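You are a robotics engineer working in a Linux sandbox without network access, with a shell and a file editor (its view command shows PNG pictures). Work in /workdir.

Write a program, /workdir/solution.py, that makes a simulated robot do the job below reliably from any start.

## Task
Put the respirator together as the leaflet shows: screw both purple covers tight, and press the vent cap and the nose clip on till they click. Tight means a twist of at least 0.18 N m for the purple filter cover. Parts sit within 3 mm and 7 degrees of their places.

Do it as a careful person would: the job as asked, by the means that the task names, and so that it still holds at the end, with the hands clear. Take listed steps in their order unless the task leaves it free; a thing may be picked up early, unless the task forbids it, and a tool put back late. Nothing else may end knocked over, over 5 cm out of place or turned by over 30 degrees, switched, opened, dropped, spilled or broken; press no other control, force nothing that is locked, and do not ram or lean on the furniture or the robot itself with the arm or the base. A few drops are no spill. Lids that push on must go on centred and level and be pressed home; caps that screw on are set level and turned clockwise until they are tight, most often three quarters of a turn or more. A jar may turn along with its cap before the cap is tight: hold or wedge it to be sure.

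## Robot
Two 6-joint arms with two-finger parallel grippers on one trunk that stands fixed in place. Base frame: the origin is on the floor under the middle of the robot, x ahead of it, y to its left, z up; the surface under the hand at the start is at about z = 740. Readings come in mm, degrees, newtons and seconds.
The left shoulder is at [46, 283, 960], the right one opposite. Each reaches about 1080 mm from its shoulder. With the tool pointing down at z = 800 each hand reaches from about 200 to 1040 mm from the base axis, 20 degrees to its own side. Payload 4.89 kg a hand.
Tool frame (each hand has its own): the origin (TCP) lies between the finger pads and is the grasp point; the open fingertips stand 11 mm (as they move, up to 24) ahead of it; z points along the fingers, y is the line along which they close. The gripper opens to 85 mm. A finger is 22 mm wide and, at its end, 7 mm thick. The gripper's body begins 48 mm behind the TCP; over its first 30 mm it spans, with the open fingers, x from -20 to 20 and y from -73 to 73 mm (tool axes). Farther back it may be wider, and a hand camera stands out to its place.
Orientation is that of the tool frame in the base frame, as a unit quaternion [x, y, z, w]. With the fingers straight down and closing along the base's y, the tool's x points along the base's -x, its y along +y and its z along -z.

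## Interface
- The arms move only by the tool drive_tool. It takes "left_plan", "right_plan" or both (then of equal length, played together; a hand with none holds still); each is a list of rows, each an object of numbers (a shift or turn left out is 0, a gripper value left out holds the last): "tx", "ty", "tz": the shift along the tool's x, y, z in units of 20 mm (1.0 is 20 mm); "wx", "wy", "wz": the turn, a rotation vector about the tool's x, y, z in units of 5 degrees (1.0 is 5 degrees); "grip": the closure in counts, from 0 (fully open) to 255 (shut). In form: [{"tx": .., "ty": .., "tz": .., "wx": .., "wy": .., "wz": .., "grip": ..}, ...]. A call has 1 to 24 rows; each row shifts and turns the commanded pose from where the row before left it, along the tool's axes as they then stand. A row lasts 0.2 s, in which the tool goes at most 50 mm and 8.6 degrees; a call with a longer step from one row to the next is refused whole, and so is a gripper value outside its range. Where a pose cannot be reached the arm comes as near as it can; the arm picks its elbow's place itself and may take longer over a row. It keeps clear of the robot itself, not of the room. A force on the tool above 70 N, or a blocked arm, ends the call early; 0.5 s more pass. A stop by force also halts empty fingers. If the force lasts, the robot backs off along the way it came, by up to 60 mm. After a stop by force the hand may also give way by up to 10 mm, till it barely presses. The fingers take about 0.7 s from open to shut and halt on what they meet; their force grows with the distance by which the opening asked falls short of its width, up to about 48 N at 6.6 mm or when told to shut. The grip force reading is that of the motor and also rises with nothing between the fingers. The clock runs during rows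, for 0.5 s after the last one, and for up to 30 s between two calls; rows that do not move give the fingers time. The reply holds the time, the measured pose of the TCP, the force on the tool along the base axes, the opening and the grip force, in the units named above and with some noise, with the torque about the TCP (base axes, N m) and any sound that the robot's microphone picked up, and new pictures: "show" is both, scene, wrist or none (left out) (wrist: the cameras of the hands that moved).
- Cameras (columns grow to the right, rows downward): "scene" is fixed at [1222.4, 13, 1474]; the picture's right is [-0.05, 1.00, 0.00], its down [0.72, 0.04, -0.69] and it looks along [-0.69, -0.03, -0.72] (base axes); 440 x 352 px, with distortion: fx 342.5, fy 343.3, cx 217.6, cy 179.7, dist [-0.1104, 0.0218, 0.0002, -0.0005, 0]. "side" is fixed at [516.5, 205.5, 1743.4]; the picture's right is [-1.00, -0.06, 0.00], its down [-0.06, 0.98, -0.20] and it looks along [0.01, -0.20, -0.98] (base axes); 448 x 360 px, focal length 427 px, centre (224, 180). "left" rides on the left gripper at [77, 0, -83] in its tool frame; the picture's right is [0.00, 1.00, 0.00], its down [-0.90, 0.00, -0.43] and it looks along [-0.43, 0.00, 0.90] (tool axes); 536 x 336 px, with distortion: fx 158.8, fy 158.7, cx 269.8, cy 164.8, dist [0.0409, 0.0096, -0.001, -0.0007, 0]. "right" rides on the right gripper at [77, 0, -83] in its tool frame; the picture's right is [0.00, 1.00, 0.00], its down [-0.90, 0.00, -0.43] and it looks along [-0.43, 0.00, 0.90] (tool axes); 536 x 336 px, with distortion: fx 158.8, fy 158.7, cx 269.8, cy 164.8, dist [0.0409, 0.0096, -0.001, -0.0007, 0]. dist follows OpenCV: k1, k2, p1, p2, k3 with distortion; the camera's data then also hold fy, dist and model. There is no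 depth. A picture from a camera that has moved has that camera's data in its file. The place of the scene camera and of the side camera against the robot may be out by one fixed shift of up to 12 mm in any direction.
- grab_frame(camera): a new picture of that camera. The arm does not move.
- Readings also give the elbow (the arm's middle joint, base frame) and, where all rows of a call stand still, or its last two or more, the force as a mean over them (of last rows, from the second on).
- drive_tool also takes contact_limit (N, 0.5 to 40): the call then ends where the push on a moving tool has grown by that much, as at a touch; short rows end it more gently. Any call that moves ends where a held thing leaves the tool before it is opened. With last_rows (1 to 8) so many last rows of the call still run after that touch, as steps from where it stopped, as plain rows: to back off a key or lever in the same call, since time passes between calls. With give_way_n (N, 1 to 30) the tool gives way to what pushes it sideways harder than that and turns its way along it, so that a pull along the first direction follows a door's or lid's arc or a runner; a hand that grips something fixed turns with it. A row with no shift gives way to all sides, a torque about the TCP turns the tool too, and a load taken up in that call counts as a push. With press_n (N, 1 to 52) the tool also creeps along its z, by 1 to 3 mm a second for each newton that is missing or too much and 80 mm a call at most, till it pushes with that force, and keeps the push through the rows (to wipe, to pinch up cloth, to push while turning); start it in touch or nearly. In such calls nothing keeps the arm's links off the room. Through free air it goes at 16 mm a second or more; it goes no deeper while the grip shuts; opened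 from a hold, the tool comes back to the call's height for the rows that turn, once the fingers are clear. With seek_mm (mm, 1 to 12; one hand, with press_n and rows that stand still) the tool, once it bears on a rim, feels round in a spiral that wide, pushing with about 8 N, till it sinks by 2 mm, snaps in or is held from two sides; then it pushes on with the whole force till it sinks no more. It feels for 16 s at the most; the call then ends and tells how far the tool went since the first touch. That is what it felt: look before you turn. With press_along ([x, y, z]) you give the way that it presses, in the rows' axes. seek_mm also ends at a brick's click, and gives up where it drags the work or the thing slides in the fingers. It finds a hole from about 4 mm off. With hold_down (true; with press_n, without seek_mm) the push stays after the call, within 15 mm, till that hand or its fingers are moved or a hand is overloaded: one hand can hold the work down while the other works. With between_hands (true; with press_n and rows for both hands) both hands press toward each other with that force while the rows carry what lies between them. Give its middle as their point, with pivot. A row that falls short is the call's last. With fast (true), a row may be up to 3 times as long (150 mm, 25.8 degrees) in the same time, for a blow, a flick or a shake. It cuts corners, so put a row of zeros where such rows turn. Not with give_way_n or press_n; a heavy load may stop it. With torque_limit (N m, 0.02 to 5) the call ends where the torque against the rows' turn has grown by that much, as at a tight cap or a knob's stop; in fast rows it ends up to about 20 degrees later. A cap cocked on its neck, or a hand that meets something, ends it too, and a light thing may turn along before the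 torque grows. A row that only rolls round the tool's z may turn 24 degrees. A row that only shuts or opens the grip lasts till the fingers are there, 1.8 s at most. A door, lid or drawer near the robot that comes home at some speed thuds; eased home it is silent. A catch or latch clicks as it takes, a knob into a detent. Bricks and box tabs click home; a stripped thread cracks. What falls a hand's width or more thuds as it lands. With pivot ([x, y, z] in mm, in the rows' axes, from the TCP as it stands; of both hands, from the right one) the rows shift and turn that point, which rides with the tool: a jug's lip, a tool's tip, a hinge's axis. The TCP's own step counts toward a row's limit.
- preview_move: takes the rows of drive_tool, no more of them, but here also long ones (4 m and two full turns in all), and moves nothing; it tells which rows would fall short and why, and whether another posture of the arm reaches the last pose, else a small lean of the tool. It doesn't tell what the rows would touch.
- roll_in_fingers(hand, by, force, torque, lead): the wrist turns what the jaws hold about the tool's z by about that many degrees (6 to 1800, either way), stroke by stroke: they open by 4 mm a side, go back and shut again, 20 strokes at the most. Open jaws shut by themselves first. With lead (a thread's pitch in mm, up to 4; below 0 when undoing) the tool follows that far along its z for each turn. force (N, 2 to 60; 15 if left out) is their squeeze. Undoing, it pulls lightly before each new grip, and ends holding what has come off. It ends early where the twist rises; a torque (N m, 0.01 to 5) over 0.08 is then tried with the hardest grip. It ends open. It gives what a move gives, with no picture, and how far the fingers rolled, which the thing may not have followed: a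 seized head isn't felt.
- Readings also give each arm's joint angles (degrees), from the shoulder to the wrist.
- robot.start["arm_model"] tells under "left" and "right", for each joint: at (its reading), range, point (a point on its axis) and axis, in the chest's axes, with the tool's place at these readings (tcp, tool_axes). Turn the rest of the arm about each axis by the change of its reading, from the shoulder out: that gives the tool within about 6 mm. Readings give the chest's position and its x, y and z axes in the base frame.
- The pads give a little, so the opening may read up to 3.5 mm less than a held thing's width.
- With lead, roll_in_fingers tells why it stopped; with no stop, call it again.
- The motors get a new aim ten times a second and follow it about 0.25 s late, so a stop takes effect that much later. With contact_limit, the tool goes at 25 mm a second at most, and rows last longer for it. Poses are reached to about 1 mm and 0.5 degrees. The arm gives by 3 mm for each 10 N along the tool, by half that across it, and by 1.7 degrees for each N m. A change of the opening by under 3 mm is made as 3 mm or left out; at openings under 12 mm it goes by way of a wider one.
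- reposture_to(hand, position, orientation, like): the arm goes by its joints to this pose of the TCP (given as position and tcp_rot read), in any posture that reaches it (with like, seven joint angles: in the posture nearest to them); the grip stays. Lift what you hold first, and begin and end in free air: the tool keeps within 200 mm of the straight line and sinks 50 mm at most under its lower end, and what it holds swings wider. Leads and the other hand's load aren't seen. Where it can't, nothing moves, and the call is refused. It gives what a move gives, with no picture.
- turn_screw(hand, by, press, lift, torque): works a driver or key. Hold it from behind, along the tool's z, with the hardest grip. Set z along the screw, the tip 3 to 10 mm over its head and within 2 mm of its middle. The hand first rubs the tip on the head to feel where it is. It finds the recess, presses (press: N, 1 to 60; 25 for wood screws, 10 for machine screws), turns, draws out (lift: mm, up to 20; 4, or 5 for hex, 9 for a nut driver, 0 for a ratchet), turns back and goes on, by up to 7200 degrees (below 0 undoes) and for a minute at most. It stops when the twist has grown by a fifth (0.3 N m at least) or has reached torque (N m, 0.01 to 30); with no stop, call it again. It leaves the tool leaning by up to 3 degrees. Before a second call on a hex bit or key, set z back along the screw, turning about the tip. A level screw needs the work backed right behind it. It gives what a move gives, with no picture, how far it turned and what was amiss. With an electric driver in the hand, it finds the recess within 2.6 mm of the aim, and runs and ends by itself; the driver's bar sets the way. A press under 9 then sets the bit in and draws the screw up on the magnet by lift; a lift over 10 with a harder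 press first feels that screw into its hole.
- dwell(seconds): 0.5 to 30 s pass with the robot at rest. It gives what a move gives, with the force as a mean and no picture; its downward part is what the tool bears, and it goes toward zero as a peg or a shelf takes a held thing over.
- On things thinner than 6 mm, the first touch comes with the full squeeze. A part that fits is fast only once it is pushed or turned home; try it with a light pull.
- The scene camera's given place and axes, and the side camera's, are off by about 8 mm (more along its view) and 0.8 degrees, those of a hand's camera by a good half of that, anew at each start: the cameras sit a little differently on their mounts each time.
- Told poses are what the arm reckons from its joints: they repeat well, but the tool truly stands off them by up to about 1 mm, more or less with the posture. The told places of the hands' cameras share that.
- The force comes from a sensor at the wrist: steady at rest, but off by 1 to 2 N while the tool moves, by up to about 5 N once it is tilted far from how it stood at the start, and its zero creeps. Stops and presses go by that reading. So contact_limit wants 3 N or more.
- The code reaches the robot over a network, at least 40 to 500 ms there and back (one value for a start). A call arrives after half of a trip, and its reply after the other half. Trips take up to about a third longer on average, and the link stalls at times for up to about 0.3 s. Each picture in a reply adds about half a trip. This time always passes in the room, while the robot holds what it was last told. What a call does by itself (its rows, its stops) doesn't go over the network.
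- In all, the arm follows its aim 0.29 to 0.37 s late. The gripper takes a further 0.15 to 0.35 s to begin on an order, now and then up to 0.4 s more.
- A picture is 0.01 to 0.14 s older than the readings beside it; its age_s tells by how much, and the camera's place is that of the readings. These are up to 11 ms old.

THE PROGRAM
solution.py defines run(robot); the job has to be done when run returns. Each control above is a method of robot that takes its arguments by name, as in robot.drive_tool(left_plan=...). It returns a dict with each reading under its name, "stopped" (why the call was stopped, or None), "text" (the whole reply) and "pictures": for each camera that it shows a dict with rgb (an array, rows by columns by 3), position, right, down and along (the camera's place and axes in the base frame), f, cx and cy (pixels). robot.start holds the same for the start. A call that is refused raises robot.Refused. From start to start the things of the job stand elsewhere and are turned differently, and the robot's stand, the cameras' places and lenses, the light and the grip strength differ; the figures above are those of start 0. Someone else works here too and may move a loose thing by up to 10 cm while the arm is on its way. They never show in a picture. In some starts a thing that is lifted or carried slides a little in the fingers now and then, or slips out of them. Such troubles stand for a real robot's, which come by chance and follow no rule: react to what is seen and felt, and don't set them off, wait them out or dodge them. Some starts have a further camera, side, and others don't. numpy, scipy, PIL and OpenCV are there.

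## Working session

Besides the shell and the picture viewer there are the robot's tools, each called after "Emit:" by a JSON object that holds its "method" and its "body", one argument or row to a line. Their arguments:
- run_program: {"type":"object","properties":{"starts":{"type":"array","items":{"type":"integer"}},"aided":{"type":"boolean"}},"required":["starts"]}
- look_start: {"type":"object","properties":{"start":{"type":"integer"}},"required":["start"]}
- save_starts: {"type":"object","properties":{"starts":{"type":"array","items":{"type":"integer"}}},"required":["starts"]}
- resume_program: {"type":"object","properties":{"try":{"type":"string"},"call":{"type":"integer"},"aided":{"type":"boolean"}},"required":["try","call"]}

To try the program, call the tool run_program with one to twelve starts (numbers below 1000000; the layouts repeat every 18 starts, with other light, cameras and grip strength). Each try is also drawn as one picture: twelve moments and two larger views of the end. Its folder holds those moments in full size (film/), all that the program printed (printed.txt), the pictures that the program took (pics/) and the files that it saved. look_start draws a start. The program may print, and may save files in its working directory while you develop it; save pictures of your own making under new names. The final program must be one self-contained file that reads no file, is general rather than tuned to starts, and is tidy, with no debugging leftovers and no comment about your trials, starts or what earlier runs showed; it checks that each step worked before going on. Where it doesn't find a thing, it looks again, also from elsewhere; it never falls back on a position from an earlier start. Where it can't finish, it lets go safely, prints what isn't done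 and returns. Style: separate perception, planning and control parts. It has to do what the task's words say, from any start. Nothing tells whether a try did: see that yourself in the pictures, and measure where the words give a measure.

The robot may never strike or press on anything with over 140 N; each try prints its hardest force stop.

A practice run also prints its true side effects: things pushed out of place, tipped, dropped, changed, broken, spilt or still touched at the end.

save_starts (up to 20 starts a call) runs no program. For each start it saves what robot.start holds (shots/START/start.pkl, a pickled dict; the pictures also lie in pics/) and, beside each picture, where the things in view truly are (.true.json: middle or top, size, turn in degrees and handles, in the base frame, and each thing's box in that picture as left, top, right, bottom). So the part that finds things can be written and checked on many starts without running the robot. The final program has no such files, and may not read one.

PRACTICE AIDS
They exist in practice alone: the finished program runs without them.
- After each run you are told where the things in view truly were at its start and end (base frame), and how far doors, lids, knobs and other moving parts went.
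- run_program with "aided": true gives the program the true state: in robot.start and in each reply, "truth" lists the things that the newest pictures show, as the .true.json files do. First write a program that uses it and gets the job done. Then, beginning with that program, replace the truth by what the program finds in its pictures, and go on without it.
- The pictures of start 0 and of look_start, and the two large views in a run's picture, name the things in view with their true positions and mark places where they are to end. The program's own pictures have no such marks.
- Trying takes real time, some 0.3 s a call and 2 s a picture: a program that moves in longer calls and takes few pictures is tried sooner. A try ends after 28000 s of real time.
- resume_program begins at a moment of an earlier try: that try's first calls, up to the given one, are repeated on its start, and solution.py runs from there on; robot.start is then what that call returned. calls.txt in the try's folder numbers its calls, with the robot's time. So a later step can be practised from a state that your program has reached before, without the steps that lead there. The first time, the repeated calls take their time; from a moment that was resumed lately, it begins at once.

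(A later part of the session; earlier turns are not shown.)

```bash
cd /workdir; cat build.sh; wc -l src/*.py dev/trace.py; cat src/c_planning.py
```

```text
#!/bin/sh
cd /workdir; cat src/*.py > solution.py; [ "$1" = final ] || cat dev/trace.py >> solution.py; python3 -m py_compile solution.py && wc -l solution.py
  160 src/a_geometry.py
  150 src/b_view.py
   99 src/b_w_mask.py
  119 src/b_x_parts.py
   63 src/b_y_scene.py
  183 src/c_planning.py
  165 src/d_control.py
  298 src/e_job.py
   63 dev/trace.py
 1300 total


# ======================================================================================
# Planning
# ======================================================================================

TRAVEL = 170.0                              # height of a travelling TCP over the board
HOVER = 50.0                                # length of the straight way to and from a grasp or a seat
SPARE = 8.0                                 # reach that an arm is to keep in hand


@dataclass(frozen=True)
class Handling:
    """How a kind of part is handled. Heights count from its foot."""
    wide: float                             # openings of the fingers: on the way down to the part,
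    shut: float                             # as asked for to grip it,
    holding: float                          # as read while it is held,
    loose: float                            # to let go of it on the mask,
    tamp: float                             # and to press it home with the fingertips
    tips: float                             # height of the fingertips while it is held
    top: float                              # and while it is pressed home
    forces: tuple                           # pushes to try on it, in this order
    squeeze: float = 6.0                    # least grip force that shows that it is held
    guided: bool = True                     # its seat has a post or a rim to feel for
    clicks: bool = False


HANDLING = {
    VALVE: Handling(19.0, 9.0, 12.0, 20.0, 0.0, 2.2, 10.0, (0, 6, 12)),
    RING: Handling(64.0, 42.0, 41.5, 58.0, 27.0, -1.5, 4.3, (6, 12), squeeze=0.5, guided=False),
    CLIP: Handling(34.0, 16.0, 20.0, 29.0, 0.0, 1.8, 11.3, (20, 35, 45, 52, 52), clicks=True),
    CAP: Handling(54.0, 35.5, 38.6, 48.0, 0.0, 6.0, 20.3, (20, 35, 45, 52, 52), clicks=True),
    CARTRIDGE: Handling(68.0, 48.5, 51.7, 61.0, 0.0, 11.0, 22.5, (20, 35, 50)),
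    DISC: Handling(60.0, 43.0, 45.8, 55.0, 15.0, 0.5, 5.0, (0, 5), guided=False),
    COVER: Handling(82.0, 61.0, 65.6, 76.0, 0.0, 12.0, 40.2, (5,), guided=False),
}


@dataclass(frozen=True)
class Step:
    """A part's place on the mask. Its foot is set down at the height `rest`, and is home at `foot`."""
    kind: Kind
    where: str
    xy: tuple
    rest: float
    foot: float

    def seat(self, mask, height):
        return compose(mask, make_pose(self.xy, height))


def in_cups(kind, rest, foot):
    return [Step(kind, f"{name} cup", cup, rest, foot) for name, cup in zip(("first", "second"), CUPS)]


STEPS = (in_cups(VALVE, 68.0, 68.0) + [Step(VALVE, "vent", VENT, 70.0, 70.0)] + in_cups(RING, 81.5, 68.0)
         + [Step(CLIP, "nose", NOSE, 63.0, 62.0), Step(CAP, "vent", VENT, 65.0, 64.0)]
         + in_cups(CARTRIDGE, 76.5, 73.0) + in_cups(DISC, 98.0, 97.0) + in_cups(COVER, 80.0, 74.0))


def hand_hull(opening):
    """Points on the outside of a gripper and its camera, in the tool frame."""
    points = [(x, y, z) for x, y, z in np.array([[20, 73, -48], [45, 60, -80]])]
    for back in (0, 7, 14, 24, 34, 44, 54):
        thick, half = 7 + 0.65 * np.clip(back - 14, 0, 40), 11 + 0.4 * max(back - 25, 0)
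        points += [(half, opening / 2 + y, tip_ahead(opening) - back) for y in (0, thick)]
    points = np.vstack([np.array(points) * [x, y, 1] for x in (-1, 0, 1) for y in (-1, 1)])
    return np.vstack([points] + [CAMERA + [x, y, 15] for x in (-25, 0, 25) for y in (-45, -15, 15, 45)])


def clearance(scene, tool, opening, skip=None):
    """Room between a hand and the mask, the loose parts, and the leaflet that slopes up behind the board."""
    points = hand_hull(opening) @ tool_axes(tool).T + tool[:3]
    on_board = to_local(scene.board, points)
    room = [np.maximum((BOARD[1] / 2 + 7 - on_board[:, 1]) * 0.82 + on_board[:, 2] * 0.57, on_board[:, 2] - 270)]
    if scene.mask is not None:
        local = to_local(scene.mask, points)
        room.append(np.maximum(box_distance(local, *PLATE), local[:, 2] - PLATE_HEIGHT))
        room += [np.maximum(norm(local[:, :2] - (x, y)) - radius, local[:, 2] - z) for x, y, z, radius in scene.discs]
    for part in scene.parts:
        if part is not skip:
            local = to_local(part.pose, points)
            room.append(np.maximum(part.kind.distance(local), local[:, 2] - part.kind.height))
    return np.min(room)


def plan_view(scene, reach, point, height, yaw, slant=0.0):
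    """A pose that puts the camera straight over a point, with about this yaw, or None."""
    options = []
    for option in reach.yaws(point, yaw, 15):
        for lean in range(0, 36, 4):
            pose = make_pose((0, 0), 0, option, lean * bearing(reach.heading(point)) + slant * bearing(option))
            pitch = pose[4:] @ bearing(option)
            ahead = height * np.tan(np.radians(min(2, 14 - pitch))) * bearing(option)       # keeps it clear of the fingers
            pose[:3] = np.r_[point[:2] + ahead, scene.floor + height] - tool_axes(pose) @ CAMERA
            if reach.slack(pose) > SPARE and pitch > -3:
                options.append((abs(wrap(option - yaw)) / 30 + lean / 6, pose))
                break
    options.sort(key=lambda option: option[0])
    return next((pose for _, pose in options if clearance(scene, pose, 85) > 25), None)


def hover(tool, part):
    """Where a hand waits over a part or a seat."""
    return tool + np.r_[HOVER * axes(part)[:, 2], 0, 0, 0]


def workable(reach, tool, part):
    return min(reach.slack(tool), reach.slack(hover(tool, part))) > SPARE


def plan_hold(kind, lean=0.0, sunk=False):
    """The tool's pose in the frame of a part, when it leans about the line along which the fingers close.

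    The fingertips go below the part's foot only where there is room for them to be `sunk`.
    """
    handling = HANDLING[kind]
    tips = max(handling.tips, -np.inf if sunk else 1.0) + 11 * np.sin(np.radians(abs(lean)))
    hold = make_pose((0, 0), tips, 0, (lean, 0))
    return hold + np.r_[axes(hold)[:, 2] * tip_ahead(handling.holding), 0, 0, 0]


def plan_grasp(scene, reach, part, yaw):
    """The tool's pose and its hold on a part, with much room, little lean and about this yaw, or None."""
    kind, best, found = part.kind, -np.inf, None
    uphill = np.degrees(np.arctan2(part.pose[5], part.pose[4])) if norm(part.pose[4:]) else None
    yaws = (reach.yaws(part.pose, part.pose[3], 180) if kind.length else
            reach.yaws(part.pose, uphill, 180) if uphill is not None else reach.yaws(part.pose, scene.board[3], 10))
    on_rails = part.pose[2] > scene.floor + 4 and kind.stand > 0
    for option in yaws:
        outward = np.sign(bearing(option) @ bearing(reach.heading(part.pose)))
        sunk = on_rails and abs(wrap(option - scene.board[3] - 90, 180)) < 12               # the fingers close across the rails
        for lean in range(0, 41, 4):
            hold = plan_hold(kind, lean * outward, sunk)
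            tool = compose(turned_to(part.pose, option), hold)
            if workable(reach, tool, part.pose):
                room = min(clearance(scene, tool, HANDLING[kind].wide, part), 8)
                worth = room + 3 * min(room - 1, 0) + 3 * sunk - lean / 2 - 4 * (lean > 0) - abs(option - yaw) / 180
                if worth > best and room > -3:
                    best, found = worth, (tool, hold)
                break
    return found


def plan_setting(scene, reach, kind, place, hold, yaw, any_yaw=False):
    """The tool's pose that brings a held part to a place, with much room and about this yaw, or None."""
    options = []
    for option in reach.yaws(place, place[3], 180 if kind.length and not any_yaw else 15):
        tool = compose(turned_to(place, option), hold)
        if workable(reach, tool, place):
            options.append((min(clearance(scene, tool, HANDLING[kind].loose), 5) - abs(option - yaw) / 180, tool))
    return max(options, key=lambda option: option[0])[1] if options else None


def plan_free_spot(scene, kind, reaches):
    """A place on the board with much room around it, that all these arms reach with ease."""
    points = grid(scene.board, *BOARD, 10.0).reshape(-1, 3)
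    room = [-box_distance(to_local(scene.board, points), *BOARD), box_distance(to_local(scene.mask, points), *PLATE) - 25]
    room += [norm((points - part.pose[:3])[:, :2]) - part.kind.radius for part in scene.parts]
    room += [norm(points[:, :2] - rail) - 28 for rail in scene.rails]
    room = np.min(room, axis=0)
    for index in np.argsort(-room):
        above = make_pose(points[index], scene.floor + TRAVEL)
        if all(reach.slack(turned_to(above, reach.heading(above) + 180)) > 3 * SPARE for reach in reaches):
            return make_pose(above, scene.floor) if room[index] > kind.radius + 5 else None
    return None


def plan_route(scene, reach, start, goal):
    """Poses that lead up, across and down; the high ones are drawn in as far as the arm needs."""
    def high(pose):
        pose = raised(pose, max(scene.floor + TRAVEL - pose[2], 0))
        inward = np.r_[-bearing(reach.heading(pose)), 0, 0, 0, 0]
        return next((pose + inward * k for k in range(0, 120, 5) if reach.slack(pose + inward * k) > SPARE), pose)

    if norm((goal - start)[:3]) < 20 and norm((goal - start)[3:]) < 15:
        return [goal]
    return [high(start), high(goal), goal]


def plan_parking(reach):
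    """A pose beside the shoulder, out of the other arm's way."""
    return make_pose(reach.base[:2] + [360, 60 * np.sign(reach.base[1])], TABLE + 340, 180)
```

```bash
cd /workdir; cat src/d_control.py src/e_job.py
```

```text
# ======================================================================================
# Control
# ======================================================================================

GIVE = 0.4                                  # mm by which an arm yields along the tool for each newton
TIGHT = 0.42                                # N m; well over the twist that counts as tight


class Failed(Exception):
    """Something did not work; the text says what was seen or felt."""


class Dropped(Failed):
    """The held part left the fingers."""


class Hand:
    """One arm with its gripper and camera."""

    def __init__(self, robot, side):
        self.robot, self.side = robot, side
        self.reach = Reach(robot.start, side)
        self.reply = robot.start
        self.aim = self.pose                        # the commanded pose, as far as it is known
        self.mount = np.zeros(6)                    # how the camera sits off its told place
        self.hold = None                            # the tool's pose in the frame of the part that it holds
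        self.clicked = False

    def read(self, name):
        return np.array(self.reply[f"{self.side}_{name}"], float)

    @property
    def pose(self):
        frame = Rotation.from_quat(self.read("tcp_rot")).as_matrix() @ FLIP
        place = self.read("position")
        return pose_from_axes(place, frame, self.reach.heading(place) + 180 - self.roll)

    @property
    def roll(self):
        return self.reach.roll_sense * self.read("joint angles")[-1]

    @property
    def opening(self):
        return float(self.read("gripper_width"))

    def _take(self, reply):
        self.reply = reply
        heard = " ".join(line for line in reply["text"].splitlines() if "heard" in line)
        self.clicked |= "snap" in heard or "click" in heard
        return reply["stopped"]

    def _drive(self, rows, **options):
        try:
            stopped = self._take(self.robot.drive_tool(**{self.side + "_plan": rows}, **options))
        except self.robot.Refused as refusal:
            raise Failed(f"a move was refused: {refusal}") from refusal
        if stopped and "left the tool" in stopped:
            self.aim, self.hold = self.pose, None
            raise Dropped("the part left the fingers")
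        return stopped

    def _rows(self, path, step):
        rows, at = [], self.aim
        for goal in path:
            change = goal - at
            count = int(np.ceil(max(norm(change[:3]) / step, norm(change[3:]) / 7.5, 0.01)))
            for _ in range(count):
                frame, after = tool_axes(at), at + change / count
                spin = Rotation.from_matrix(frame.T @ tool_axes(after)).as_rotvec(degrees=True)
                values = np.r_[(after - at)[:3] @ frame / 20, spin / 5]
                rows.append(dict(zip(("tx", "ty", "tz", "wx", "wy", "wz"), values.tolist())))
                at = after
        return rows

    def _follow(self, path, step, **options):
        rows = self._rows(path, step)
        for first in range(0, len(rows), 24):
            stopped = self._drive(rows[first:first + 24], **options)
            if stopped:
                self.aim = self.pose
                return stopped
        self.aim = np.array(path[-1], float)
        return None

    def move(self, *path, step=45.0):
        """Goes through poses in free air, and learns from where the tool ends what was truly commanded."""
        if self._follow(path, step):
            raise Failed("the hand met something on its way")
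        error = self.pose - self.aim
        if norm(error[:3]) > 10 or norm(error[3:]) > 6:
            self.aim = self.pose
            raise Failed("the arm fell short")
        self.aim = self.aim + error * np.repeat([1 if norm(error[:3]) > 1.5 else 0.3, 1 if norm(error[3:]) > 1 else 0.3], 3)

    def settle(self, goal):
        """Makes up for what a move has missed."""
        for _ in range(3):
            self.move(goal)
            if norm((self.pose - goal)[:3]) < 0.6:
                break

    def feel(self, goal, step=2.0, force=4.0):
        """Goes straight toward a pose and stops at a touch, which it tells."""
        start = self.aim
        if not self._follow([goal], step, contact_limit=force):
            return False
        way = unit((goal - start)[:3])
        self.aim = np.r_[start[:3] + way * ((self.pose - start)[:3] @ way), goal[3:]]
        return True

    def press(self, force, rows=({},) * 4, **options):
        """Pushes along the fingers while the rows run. Gives the pose under that push and why it was stopped."""
        stopped = self._drive(list(rows), press_n=force, **options)
        pose = self.pose
        self.aim = np.r_[pose[:3] + GIVE * max(self.read("ft_force")[2], 0) * tool_axes(pose)[:, 2], pose[3], self.aim[4:]]
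        return pose, stopped

    def grip(self, opening):
        counts = np.interp(opening, [0, 4.3, 11.2, 18.4, 32.4, 45.4, 58.3, 72.4, 85.3],
                           [255, 240, 220, 200, 160, 120, 80, 40, 0])
        self._drive([{"grip": float(counts)}])

    def grips(self, handling):
        """Whether opening and grip force are those of a held part."""
        return abs(self.opening - handling.holding) < 2.5 and self.read("grip_force") > handling.squeeze

    def release(self, opening):
        self.hold = None
        self.grip(opening)

    def rest(self):
        self._take(self.robot.dwell(seconds=0.5))

    def look(self):
        self.rest()
        return View(self.robot.grab_frame(camera=self.side)["pictures"][self.side], self.mount, self.pose)

    def screw(self, loose, most=1200.0):
        """Turns a held cap clockwise until it is tight, and tells the turn, or None.

        It pushes all the while, so that the work can't turn along.
        """
        limit, turned, careful = self.reach.roll_limit - 12, 0.0, 0
        idle = self.read("moment")[2]
        self.grip(0)
        while turned < most:
            before = self.roll
            if limit - before < 20:
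                pose = self.pose
                self.move(pose)
                self.grip(loose)
                self.move(turned_to(pose, pose[3] + before + limit))
                self.settle(turned_to(pose, pose[3] + before + limit))
                self.grip(0)
            elif careful:
                self.press(18, [{"wz": 0.3}] * 2 + [{}] * 2)
                careful -= 1
            else:
                rows = [{"wz": 2.0}] * min(int((limit - before) / 10), 22) + [{}] * 2
                careful = 15 * bool(self.press(12, rows, torque_limit=0.2)[1])
            turned += max(self.roll - before, 0)
            if self.read("moment")[2] - idle > TIGHT:
                return turned
        return None


# ======================================================================================
# The job
# ======================================================================================

TRIES = 6
PROUD = 2.3                                 # how far off its height a part may be felt and still be home
CALIBRATION = ((-155, 250, 0), (-155, 320, 16), (-90, 320, 0), (-90, 250, 12), (0, 250, 0),      # roll, height, slant
               (0, 310, 0), (90, 250, 0), (90, 320, 12), (155, 320, 0), (155, 250, 16))


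class Job:
    def __init__(self, robot):
        self.robot = robot
        self.hands = [Hand(robot, side) for side in ("right", "left")]
        self.working = list(self.hands)     # the hands that are not parked
        self.scene = Scene(make_pose((700, 0), TABLE + BOARD_HEIGHT))

    # ---- Moving about. ----

    def park(self, hand):
        if hand in self.working:
            hand.move(*plan_route(self.scene, hand.reach, hand.aim, plan_parking(hand.reach)))
            self.working.remove(hand)

    def go(self, hand, goal):
        for other in self.hands:
            if other is not hand:
                self.park(other)
        self.working = [hand]
        hand.move(*plan_route(self.scene, hand.reach, hand.aim, goal))

    def look_at(self, hand, point, height=255.0, yaw=None, slant=0.0):
        pose = plan_view(self.scene, hand.reach, point, height, hand.aim[3] if yaw is None else yaw, slant)
        if pose is None:
            raise Failed("no view from above is in reach")
        self.go(hand, pose)
        return hand.look()

    def nearest_hands(self, point):
        return sorted(self.hands, key=lambda hand: norm(point[:2] - hand.reach.base[:2]))

    # ---- Finding things. ----

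    def find_board(self):
        pictures = self.robot.start["pictures"]
        tools = {hand.side: hand.pose for hand in self.hands}
        board = find_board([View(picture, tool=tools.get(name)) for name, picture in pictures.items()])
        if board is None:
            board = find_board([self.look_at(hand, np.array([x, hand.reach.base[1] / 3]), 450, 180)
                                for hand in self.hands for x in (400, 700)])
        if board is None:
            raise Failed("the board is not in sight")
        self.scene.board = board

    def sweep(self, height=300.0):
        """Views of the whole board from above, each with the hand that took it."""
        board, views = self.scene.board, []
        for x in (350, 200, 50, -50, -200, -350):
            hand = self.nearest_hands(to_world(board, [np.sign(x) * 300, 0, 0]))[0]
            views.append((hand, self.look_at(hand, to_world(board, [x, 0, 0]), height, board[3] + 180 * (x < 0))))
        return views

    def calibrate(self, hand):
        scene = self.scene
        for _ in range(3):
            yaws = scene.mask[3] + np.arange(0, 180, 5)
            view = self.look_at(hand, scene.mask, 300)
            scene.mask = match_mask(view, scene.mask, 130, yaws, scene.discs)[1]
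            ahead = hand.reach.heading(scene.mask) + 180
            views = [self.look_at(hand, scene.mask, height, ahead - roll, slant)
                     for roll, height, slant in CALIBRATION[::1 if hand.roll < 0 else -1]]
            mount, mask, shares = calibrate(views, scene.mask, scene.discs)
            scene.mask = max((turned_to(mask, mask[3] + half) for half in (0, 180)),
                             key=lambda pose: sum(pin_contrast(view, pose) for view in views))
            if np.sort(shares)[1] > 0.25:
                hand.mount = mount
                return
        raise Failed(f"the {hand.side} camera does not show the mask clearly")

    def take_stock(self):
        scene = self.scene
        self.find_board()
        views = self.sweep()
        scene.mask = max((match_mask(view, make_pose(view.eye, scene.floor), 150, np.arange(0, 180, 15), scene.discs)
                          for _, view in views), key=lambda match: match[0])[1]
        for hand in sorted(self.hands, key=lambda hand: hand not in self.working):
            self.calibrate(hand)
        for hand, view in views:
            view.set_mount(hand.mount)
        views = [view for _, view in views]
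        scene.board = find_board(views)
        scene.note_parts(views, scene.board, np.add(BOARD, 60), np.inf)
        scene.rails = [part.pose[:2] for part in scene.parts if part.kind.stand]

    def locate_mask(self, hand):
        for height, spin in ((285, 0), (285, 0), (340, 90), (285, 0)):
            view = self.look_at(hand, self.scene.mask, height, hand.aim[3] + spin)
            if self.scene.note_mask(view):
                return view
        raise Failed("the mask is not in sight")

    def locate(self, step):
        """A loose part for this step, seen from above by the hand that is to take it, with the view."""
        scene = self.scene
        for sweep_height, least in ((None, 0.4), (300, 0.3), (360, 0.2)):
            if sweep_height:
                scene.note_parts([view for _, view in self.sweep(sweep_height)], scene.board, np.add(BOARD, 160), np.inf)
            for _ in range(6):
                known = [part for part in scene.parts if part.kind is step.kind]
                if not known:
                    break
                aim = max(known, key=lambda part: min(part.score, 0.8) - norm(part.pose[:2] - self.working[0].aim[:2]) / 2e4)
                hand = self.choose_hand(aim, step)
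                for height, spin in ((255, 0), (300, 100)):
                    view = self.look_at(hand, aim.pose, height, hand.aim[3] + spin)
                    scene.note_parts([view], aim.pose, (280, 280), 50)
                    for part in scene.parts:
                        if part.kind is step.kind and part.score > least and norm((part.pose - aim.pose)[:2]) < 30:
                            return hand, part, view
                scene.parts = [part for part in scene.parts if part.kind is not step.kind or norm((part.pose - aim.pose)[:2]) > 30]
        raise Failed(f"no loose {step.kind.name} is in sight")

    def choose_hand(self, part, step):
        """The hand that can do most with a part: take it and fit it, or else take it with the least lean."""
        def worth(hand):
            grasp = plan_grasp(self.scene, hand.reach, part, hand.aim[3])
            return -np.inf if grasp is None else self.can_fit(hand, step, grasp[1]) - abs(grasp[1][4])

        return max(self.nearest_hands(part.pose), key=worth)

    def can_fit(self, hand, step, hold):
        seat = step.seat(self.scene.mask, step.rest)
        return not hold[4] and plan_setting(self.scene, hand.reach, step.kind, seat, hold, 180) is not None

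    # ---- Handling parts. ----

    def approach(self, hand, part, view):
        """Brings the open hand over a part, measuring it on the way. Gives the grasp."""
        scene, views = self.scene, [view]
        part.pose = measure_part(views, part, scene.floor)
        hand.grip(HANDLING[part.kind].wide)
        for _ in range(4):
            grasp = plan_grasp(scene, hand.reach, part, hand.aim[3])
            if grasp is None:
                raise Failed(f"the {part.kind.name} can't be reached")
            above = hover(grasp[0], part.pose)
            if len(views) > 1 and norm((above - hand.aim)[:3]) < 5 and norm((above - hand.aim)[3:]) < 12:
                hand.move(above)
                return grasp
            self.go(hand, above)
            views.append(hand.look())
            pose = measure_part(views, part, scene.floor)
            if pose is None:
                break
            part.pose = pose
        raise Failed(f"the {part.kind.name} is not where it was seen")

    def close_on(self, hand, kind, pose, tool, hold):
        """From above a part, goes down and grips it."""
        way = np.r_[axes(pose)[:, 2], 0, 0, 0]
        opening = hand.opening
        try:
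            touched = hand.feel(tool + 6 * way, step=5.0, force=6.0)
            if not touched:
                hand.settle(tool + 6 * way)
                touched = hand.feel(tool) and (hand.pose - tool) @ way > 2
            if touched:
                raise Failed(f"the fingers met something over the {kind.name}")
            hand.grip(HANDLING[kind].shut)
            if not hand.grips(HANDLING[kind]):
                raise Failed(f"the fingers did not close on the {kind.name}")
        except Failed:
            hand.release(opening)
            hand.move(hover(tool, pose))
            raise
        hand.hold = np.r_[relative(turned_to(pose, tool[3]), hand.pose)[:3] * [1, 0, 1], hold[3:]]

    def check_hold(self, hand, kind):
        if not hand.grips(HANDLING[kind]):
            hand.hold = None
            raise Dropped(f"the {kind.name} is no longer in the fingers")

    def pick(self, step):
        """Takes a loose part for this step. Gives the hand."""
        hand, part, view = self.locate(step)
        part.score /= 2
        tool, hold = self.approach(hand, part, view)
        self.close_on(hand, part.kind, part.pose, tool, hold)
        self.scene.parts.remove(part)
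        hand.move(hover(tool, part.pose), step=20.0)
        self.check_hold(hand, part.kind)
        return hand

    def lay_down(self, hand, kind):
        """Sets the held part on the board where either hand reaches it well."""
        scene = self.scene
        spot = plan_free_spot(scene, kind, [each.reach for each in self.hands])
        tool = plan_setting(scene, hand.reach, kind, spot, hand.hold, hand.aim[3], any_yaw=True)
        self.go(hand, hover(tool, spot))
        if not hand.feel(raised(tool, 10), step=5.0, force=6.0):
            hand.feel(raised(tool, -4))
        hand.release(HANDLING[kind].wide)
        hand.move(hover(tool, spot), step=20.0)
        scene.parts.append(Part(kind, turned_to(spot, tool[3])))

    def fetch(self, step):
        """Gets a part into a hand that can fit it, by way of the board if need be. Gives that hand."""
        hand = self.pick(step)
        if not self.can_fit(hand, step, hand.hold):
            self.lay_down(hand, step.kind)
            hand = self.pick(step)
        return hand

    # ---- Fitting parts. ----

    def aim_at_seat(self, hand, step, hold, height):
        """Brings the hand over a seat. Gives the tool's pose that puts a part with this hold at this height."""
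        for _ in range(3):
            self.locate_mask(hand)
            seat = step.seat(self.scene.mask, height)
            tool = plan_setting(self.scene, hand.reach, step.kind, seat, hold, hand.aim[3])
            if tool is None:
                raise Failed(f"the {step.where} is out of reach")
            self.go(hand, hover(tool, seat))
            if self.scene.mask_stayed(hand.look()):
                return tool
        raise Failed("the mask does not stay where it was seen")

    def set_on(self, hand, step):
        """Lowers the held part onto its seat."""
        handling = HANDLING[step.kind]
        tool = self.aim_at_seat(hand, step, hand.hold, step.rest)
        self.check_hold(hand, step.kind)
        hand.clicked = False
        hand.settle(raised(tool, 28 if step.kind is COVER else 16))
        for _ in range(3):
            if not hand.feel(raised(tool, -4 * (step.kind is not RING))) or hand.pose[2] - tool[2] < 2.5:
                return
        if hand.pose[2] - tool[2] > 12:
            raise Failed(f"the {step.kind.name} met something over the {step.where}")
        if handling.guided:
            hand.press(10, seek_mm=4)

    def press_home(self, hand, step):
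        """Pushes a part home with the fingertips, and tells how far it then stands proud."""
        handling = HANDLING[step.kind]
        over = turned_to(step.seat(self.scene.mask, step.foot + handling.top + tip_ahead(handling.tamp)), hand.aim[3])
        hand.move(raised(over, 20), step=10.0)
        hand.grip(handling.tamp)
        touched = hand.feel(raised(over, -6))
        proud = hand.pose[2] - over[2]
        for force in handling.forces if touched else ():
            proud = hand.press(force)[0][2] - over[2] if force else proud
            if hand.clicked if handling.clicks else proud < PROUD:
                break
        hand.move(raised(over, 30), step=10.0)
        return proud

    def attempt(self, step):
        hand = self.fetch(step)
        self.set_on(hand, step)
        if step.kind is COVER:
            hand.screw(HANDLING[COVER].loose)
            hand.move(hand.pose)
        hand.release(HANDLING[step.kind].loose)
        proud = self.press_home(hand, step)
        view = self.locate_mask(hand)
        seen = shows_part(view, step.kind, step.seat(self.scene.mask, step.foot))
        if not seen or abs(proud) > PROUD:
            say(f"NOT HOME {seen} {proud}", True)
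        self.scene.note_fitted(step)

    def recover(self, step, trouble):
        for hand in self.working:
            if isinstance(trouble, Dropped):
                self.scene.parts.append(Part(step.kind, make_pose(hand.aim, self.scene.floor)))
            if hand.hold is not None:
                self.lay_down(hand, step.kind)

    def run(self):
        self.take_stock()
        for step in STEPS:
            for _ in range(TRIES):
                try:
                    self.attempt(step)
                    break
                except Failed as trouble:
                    self.recover(step, trouble)
            else:
                return
        for hand in self.hands:
            self.park(hand)


def run(robot):
    Job(robot).run()
```

```bash
cd /workdir; cat src/a_geometry.py src/b_view.py
```

```text
"""Puts a respirator together: valves, rings, nose clip, vent cap, cartridges, discs, covers.

Lengths are in mm, angles in degrees and forces in N, in the robot's base frame.
A pose is [x, y, z, yaw, lean_x, lean_y]: a place, a turn about the vertical, and then a tilt that
swings the downward axis toward the level vector `lean`, whose length is the angle.
"""
from dataclasses import dataclass
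from functools import partial

import cv2
import numpy as np
from scipy.optimize import least_squares
from scipy.spatial.transform import Rotation

# ======================================================================================
# Geometry
# ======================================================================================

UP = np.array([0.0, 0.0, 1.0])
FLIP = np.diag([1.0, -1.0, -1.0])
CAMERA = np.array([77.0, 0.0, -83.0])       # a hand's camera, in the tool frame
TABLE = 740.0


def norm(v):
    return np.linalg.norm(v, axis=-1)


def unit(v):
    return v / np.maximum(norm(v), 1e-9)[..., None]


def wrap(angle, period=360.0):
    return (angle + period / 2) % period - period / 2


def bearing(angle):
    return np.array([np.cos(np.radians(angle)), np.sin(np.radians(angle))])


def turn(degrees):
    return Rotation.from_rotvec(np.radians(degrees)).as_matrix()


def make_pose(xy, z, yaw=0.0, lean=(0.0, 0.0)):
    return np.array([xy[0], xy[1], z, yaw, lean[0], lean[1]], float)


def raised(pose, height):
    return pose + [0, 0, height, 0, 0, 0]


def axes(pose):
    """Axes of a thing at this pose; its z points up."""
    return turn([pose[5], -pose[4], 0]) @ turn([0, 0, pose[3]])


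def tool_axes(pose):
    """Axes of a tool at this pose; its z points down and its camera lies toward the yaw."""
    return axes(pose) @ FLIP


def pose_from_axes(place, frame, near_yaw=0.0):
    lean = -unit(frame[:2, 2]) * np.degrees(np.arccos(np.clip(frame[2, 2], -1, 1)))
    level = turn([lean[1], -lean[0], 0]).T @ frame
    yaw = np.degrees(np.arctan2(level[1, 0], level[0, 0]))
    return np.r_[place, near_yaw + wrap(yaw - near_yaw), lean]


def to_world(pose, points):
    return np.asarray(points, float) @ axes(pose).T + pose[:3]


def to_local(pose, points):
    return (np.asarray(points, float) - pose[:3]) @ axes(pose)


def compose(pose, local):
    """A pose that is given in the frame of another."""
    return pose_from_axes(to_world(pose, local[:3]), axes(pose) @ axes(local), pose[3] + local[3])


def relative(pose, other):
    """The other pose in the frame of this one."""
    return pose_from_axes(to_local(pose, other[:3]), axes(pose).T @ axes(other), other[3] - pose[3])


def turned_to(pose, yaw):
    return np.r_[pose[:3], yaw, pose[4:]]


def circle(radius, z, count=60):
    """Points of a circle and their outward normals."""
    out = np.c_[bearing(np.arange(count) * 360 / count).T, np.zeros(count)]
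    return out * radius + z * UP, out


def rounded(width, depth, radius, z, step=3.0):
    """Points of a rectangle with round corners and their outward normals."""
    points, normals = [], []
    for side in range(4):
        a, b = (width / 2, depth / 2) if side % 2 == 0 else (depth / 2, width / 2)
        count = max(1, round(2 * (b - radius) / step))
        along = ((np.arange(count) + 0.5) / count * 2 - 1) * (b - radius)
        bend = max(2, round(radius * np.pi / 2 / step))
        arc = np.c_[bearing((np.arange(bend) + 0.5) * 90 / bend).T, np.zeros(bend)]
        frame = turn([0, 0, 90 * side]).T
        points += [np.c_[np.full(count, a), along, np.full(count, z)] @ frame,
                   (arc * radius + [a - radius, b - radius, z]) @ frame]
        normals += [np.tile(frame[0], (count, 1)), arc @ frame]
    return np.vstack(points), np.vstack(normals)


def tip_ahead(opening):
    """How far the fingertips stand ahead of the TCP."""
    return np.interp(opening, [0, 18.4, 32.4, 45.4, 58.3, 72.4, 85.3], [24.2, 24.2, 23.4, 21.9, 19.3, 15.6, 11.0])


class Reach:
    """Closed-form reach of one arm, from the model that the robot gives."""

    def __init__(self, start, side):
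        model = start["arm_model"][side]
        chest, origin = np.array(start["chest axes"]).T, np.array(start["chest position"])
        point, axis = np.array(model["point"]) @ chest.T + origin, np.array(model["axis"]) @ chest.T
        across = axis[1]
        self.base = np.r_[point[0, :2], point[1, 2]]
        self.span = sum(norm(np.cross(point[b] - point[a], across)) for a, b in ((1, 3), (3, 4)))
        self.offset = (point[6] - point[0]) @ across
        self.link = abs((point[6] - point[5]) @ axis[5])
        self.tool = abs((chest @ model["tcp"] + origin - point[5]) @ axis[6])
        self.roll_limit = model["range"][6][1]
        self.roll_sense = np.sign((chest @ model["tcp"] + origin - point[5]) @ axis[6])

    def _wrist(self, pose):
        down = tool_axes(pose)[:, 2]
        wrist = pose[:3] - self.tool * down - self.base
        heading = np.degrees(np.arctan2(wrist[1], wrist[0]) - np.arcsin(np.clip(self.offset / norm(wrist[:2]), -1, 1)))
        across = np.r_[bearing(heading + 90), 0]
        return wrist - self.link * unit(np.cross(down, across)) - self.offset * across, heading

    def heading(self, xy):
        """Bearing along which the arm stretches to this place."""
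        return self._wrist(make_pose(xy, TABLE))[1]

    def roll(self, pose):
        """Angle of the last joint, clockwise from above."""
        return self._wrist(pose)[1] + 180 - pose[3]

    def yaws(self, xy, through, step):
        """The yaws, `step` apart and passing through a given one, that the wrist's range holds at this place."""
        middle = self.heading(xy) + 180
        return middle + wrap(through + np.arange(0, 360, step) - middle)

    def slack(self, pose):
        """Length that the arm has to spare at this pose; far below zero where the wrist can't roll so far."""
        if abs(self.roll(pose)) > self.roll_limit - 9:
            return -999.0
        return self.span - norm(self._wrist(pose)[0])


# ======================================================================================
# Perception
# ======================================================================================

X, Y, Z, YAW, LEAN_X, LEAN_Y = np.eye(6)    # the ways in which a pose can change
FINGER_ROW = 180                            # below this row a hand's picture may show its own fingers


class View:
    """A picture with its camera; `tool` is the pose of the hand that carries the camera."""

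    def __init__(self, picture, mount=np.zeros(6), tool=None):
        self.tool = tool
        self.focal = np.array([picture["f"], picture.get("fy", picture["f"])])
        self.centre = np.array([picture["cx"], picture["cy"]])
        self.distortion = np.array(picture.get("dist", np.zeros(5)), float)
        self.told_eye = np.array(picture["position"], float)
        left, _, right = np.linalg.svd(np.column_stack([picture["right"], picture["down"], picture["along"]]))
        self.told_frame = left @ right
        self.set_mount(mount)
        self.image = cv2.GaussianBlur(picture["rgb"].astype(np.float32), (0, 0), 0.6)
        self.board = self._board_colour()

    def _board_colour(self):
        colours = self.image[::3, ::3].reshape(-1, 3)
        strength = (colours[:, 1] - colours[:, 0] - abs(colours[:, 2] - colours[:, 1])) / level(colours)
        teal = colours[strength > max(0.6 * np.percentile(strength, 97), 0.08)]
        return np.median(teal, axis=0) if len(teal) > 50 else np.array([100.0, 150.0, 150.0])

    def set_mount(self, mount):
        self.eye = self.told_eye + self.told_frame @ mount[:3]
        self.frame = self.told_frame @ turn(mount[3:])

    def project(self, points):
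        local = (np.asarray(points, float) - self.eye) @ self.frame
        depth = np.maximum(local[..., 2], 1e-3)
        x, y = local[..., 0] / depth, local[..., 1] / depth
        k1, k2, p1, p2, k3 = self.distortion
        r2 = np.minimum(x * x + y * y, 5)
        gain = 1 + r2 * (k1 + r2 * (k2 + r2 * k3))
        return np.stack([x * gain + 2 * p1 * x * y + p2 * (r2 + 2 * x * x),
                         y * gain + p1 * (r2 + 2 * y * y) + 2 * p2 * x * y], -1) * self.focal + self.centre

    def sees(self, points):
        rows = self.image.shape[0] if self.tool is None else FINGER_ROW
        pixels = self.project(points)
        return np.all((pixels > 2) & (pixels < [self.image.shape[1] - 3, rows - 3]), axis=-1)

    def sample(self, pixels):
        flat = np.clip(pixels, -9, 9999).astype(np.float32).reshape(pixels.shape[0], -1, 2)
        colours = cv2.remap(self.image, flat, None, cv2.INTER_CUBIC, borderMode=cv2.BORDER_REPLICATE)
        return np.maximum(colours, 0).reshape(*pixels.shape[:-1], 3)

    def tint(self, name, colours):
        """How much of a named tint colours have, from 0 to 1, with the board's colour as the yardstick."""
        (r, g, b), (r0, g0, b0) = (np.moveaxis(c / level(c)[..., None], -1, 0) for c in (colours, self.board))
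        b = b + g0 - b0
        teal = (g - r) / (g0 - r0)
        values = {
            "teal": lambda: np.minimum(2.5 * teal - 0.75, 2 - 10 * abs(b - g)),
            "plain": lambda: np.minimum(1.75 - 2.5 * teal, 2 - 6 * np.maximum(r - g, abs(b - g))),
            "blue": lambda: np.minimum(np.maximum((b - g - 0.07) / 0.08, (colours[..., 2] - 243) / 8), (g - r - 0.08) / 0.1),
            "warm": lambda: np.minimum((r - b - 0.05) / 0.1, (g - b - 0.03) / 0.06),
            "purple": lambda: np.minimum((r - g - 0.04) / 0.1, (b - g - 0.1) / 0.15),
        }
        return np.clip(values[name](), 0, 1).astype(np.float32)

    def brightness(self, colours):
        """Against the board's, as a logarithm."""
        return np.log(level(colours) / level(self.board)).astype(np.float32)


def level(colours):
    return colours.mean(-1) + 15


def grid(pose, width, depth, cell, z=0.0):
    """Points that cover a level rectangle, as the rows and columns of a top view."""
    x, y = np.meshgrid(*(np.arange(-(size // (2 * cell)), size // (2 * cell) + 1) * cell for size in (width, depth)))
    return to_world(pose, np.dstack([x, y, np.full(x.shape, z)]))


def mean_over(image, shape):
    """At each place of a top view, the mean over a shape that is centred there."""
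    return cv2.filter2D(image, -1, shape.astype(np.float32) / max(shape.sum(), 1), borderType=cv2.BORDER_REPLICATE)


def box_distance(points, width, depth, radius=0.0):
    """Signed distance from a rectangle with round corners."""
    excess = np.abs(points[..., :2]) - [width / 2 - radius, depth / 2 - radius]
    return norm(np.maximum(excess, 0)) + np.minimum(excess.max(-1), 0) - radius


class Edges:
    """The edges that a view shows near an outline, which is given as points and normals in a thing's own frame.

    `judge` rates the colours on the inner and outer side of an edge; `reach` is how many pixels off it may lie.
    """

    def __init__(self, view, pose, points, normals, judge, reach, usable):
        self.view, self.points = view, points
        pixels, ahead, outside = (view.project(to_world(pose, points + 0.1 * shift))
                                  for shift in (0, np.cross(UP, normals), normals))
        self.across = unit(ahead - pixels)[:, ::-1] * [1, -1]
        self.across *= np.sign(((outside - pixels) * self.across).sum(1))[:, None]
        steps = np.arange(-reach - 3, reach + 3.01, 0.5)
        profile = view.sample(pixels[:, None] + steps[:, None] * self.across[:, None])
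        inner, outer, steps = profile[:, :-8], profile[:, 8:], steps[4:-4]
        slope = np.abs(((profile[:, 3:-5] - profile[:, 5:-3]) * unit(inner - outer)).sum(2))
        fitting = np.clip(judge(inner, outer), 0, 1)
        peak = np.zeros(slope.shape, bool)
        peak[:, 1:-1] = (slope[:, 1:-1] >= slope[:, :-2]) & (slope[:, 1:-1] > slope[:, 2:]) & (slope[:, 1:-1] > 2)
        score = peak * np.sqrt(slope) * fitting * np.exp(-0.5 * (steps / reach) ** 2)
        row, best = np.arange(len(pixels)), np.clip(score.argmax(1), 1, len(steps) - 2)
        before, top, after = (slope[row, best + k] for k in (-1, 0, 1))
        shift = steps[best] + np.clip(0.25 * (before - after) / np.minimum(before - 2 * top + after, -1e-6), -0.5, 0.5)
        self.pixels = pixels + shift[:, None] * self.across
        self.weight = fitting[row, best] * (score[row, best] > 0) * np.minimum(1, top / 8) * usable

    def offsets(self, pose):
        return ((self.view.project(to_world(pose, self.points)) - self.pixels) * self.across).sum(1)

    def misfit(self, pose):
        return (self.offsets(pose) * self.weight)[self.weight > 0]

    def share(self, pose):
        """Part of the outline that lies on an edge."""
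        return np.mean((self.weight > 0.2) & (np.abs(self.offsets(pose)) < 0.7))


def fit_outline(views, pose, find, free, reaches=(3.0, 2.0, 1.5)):
    """Moves a pose along the rows of `free` till the edges that `find` gives fit. Also tells each view's share."""
    for reach in reaches:
        edges = [find(view, pose, reach) for view in views]

        def residuals(change):
            return np.concatenate([edge.misfit(pose + change @ free) for edge in edges] + [0.01 * change])

        pose = pose + least_squares(residuals, np.zeros(len(free)), loss="cauchy", f_scale=0.2 * reach).x @ free
    return pose, np.array([edge.share(pose) for edge in edges])


def hidden(eye, points, discs, margin=0.0):
    """Whether level discs (x, y, z, radius) stand between the eye and these points."""
    behind = np.zeros(points.shape[:-1], bool)
    for x, y, z, radius in discs:
        share = ((z - points[..., 2]) / (eye[2] - points[..., 2]))[..., None]
        behind |= (norm((points + share * (eye - points))[..., :2] - (x, y)) < radius + margin) & (share[..., 0] > 0)
    return behind
```

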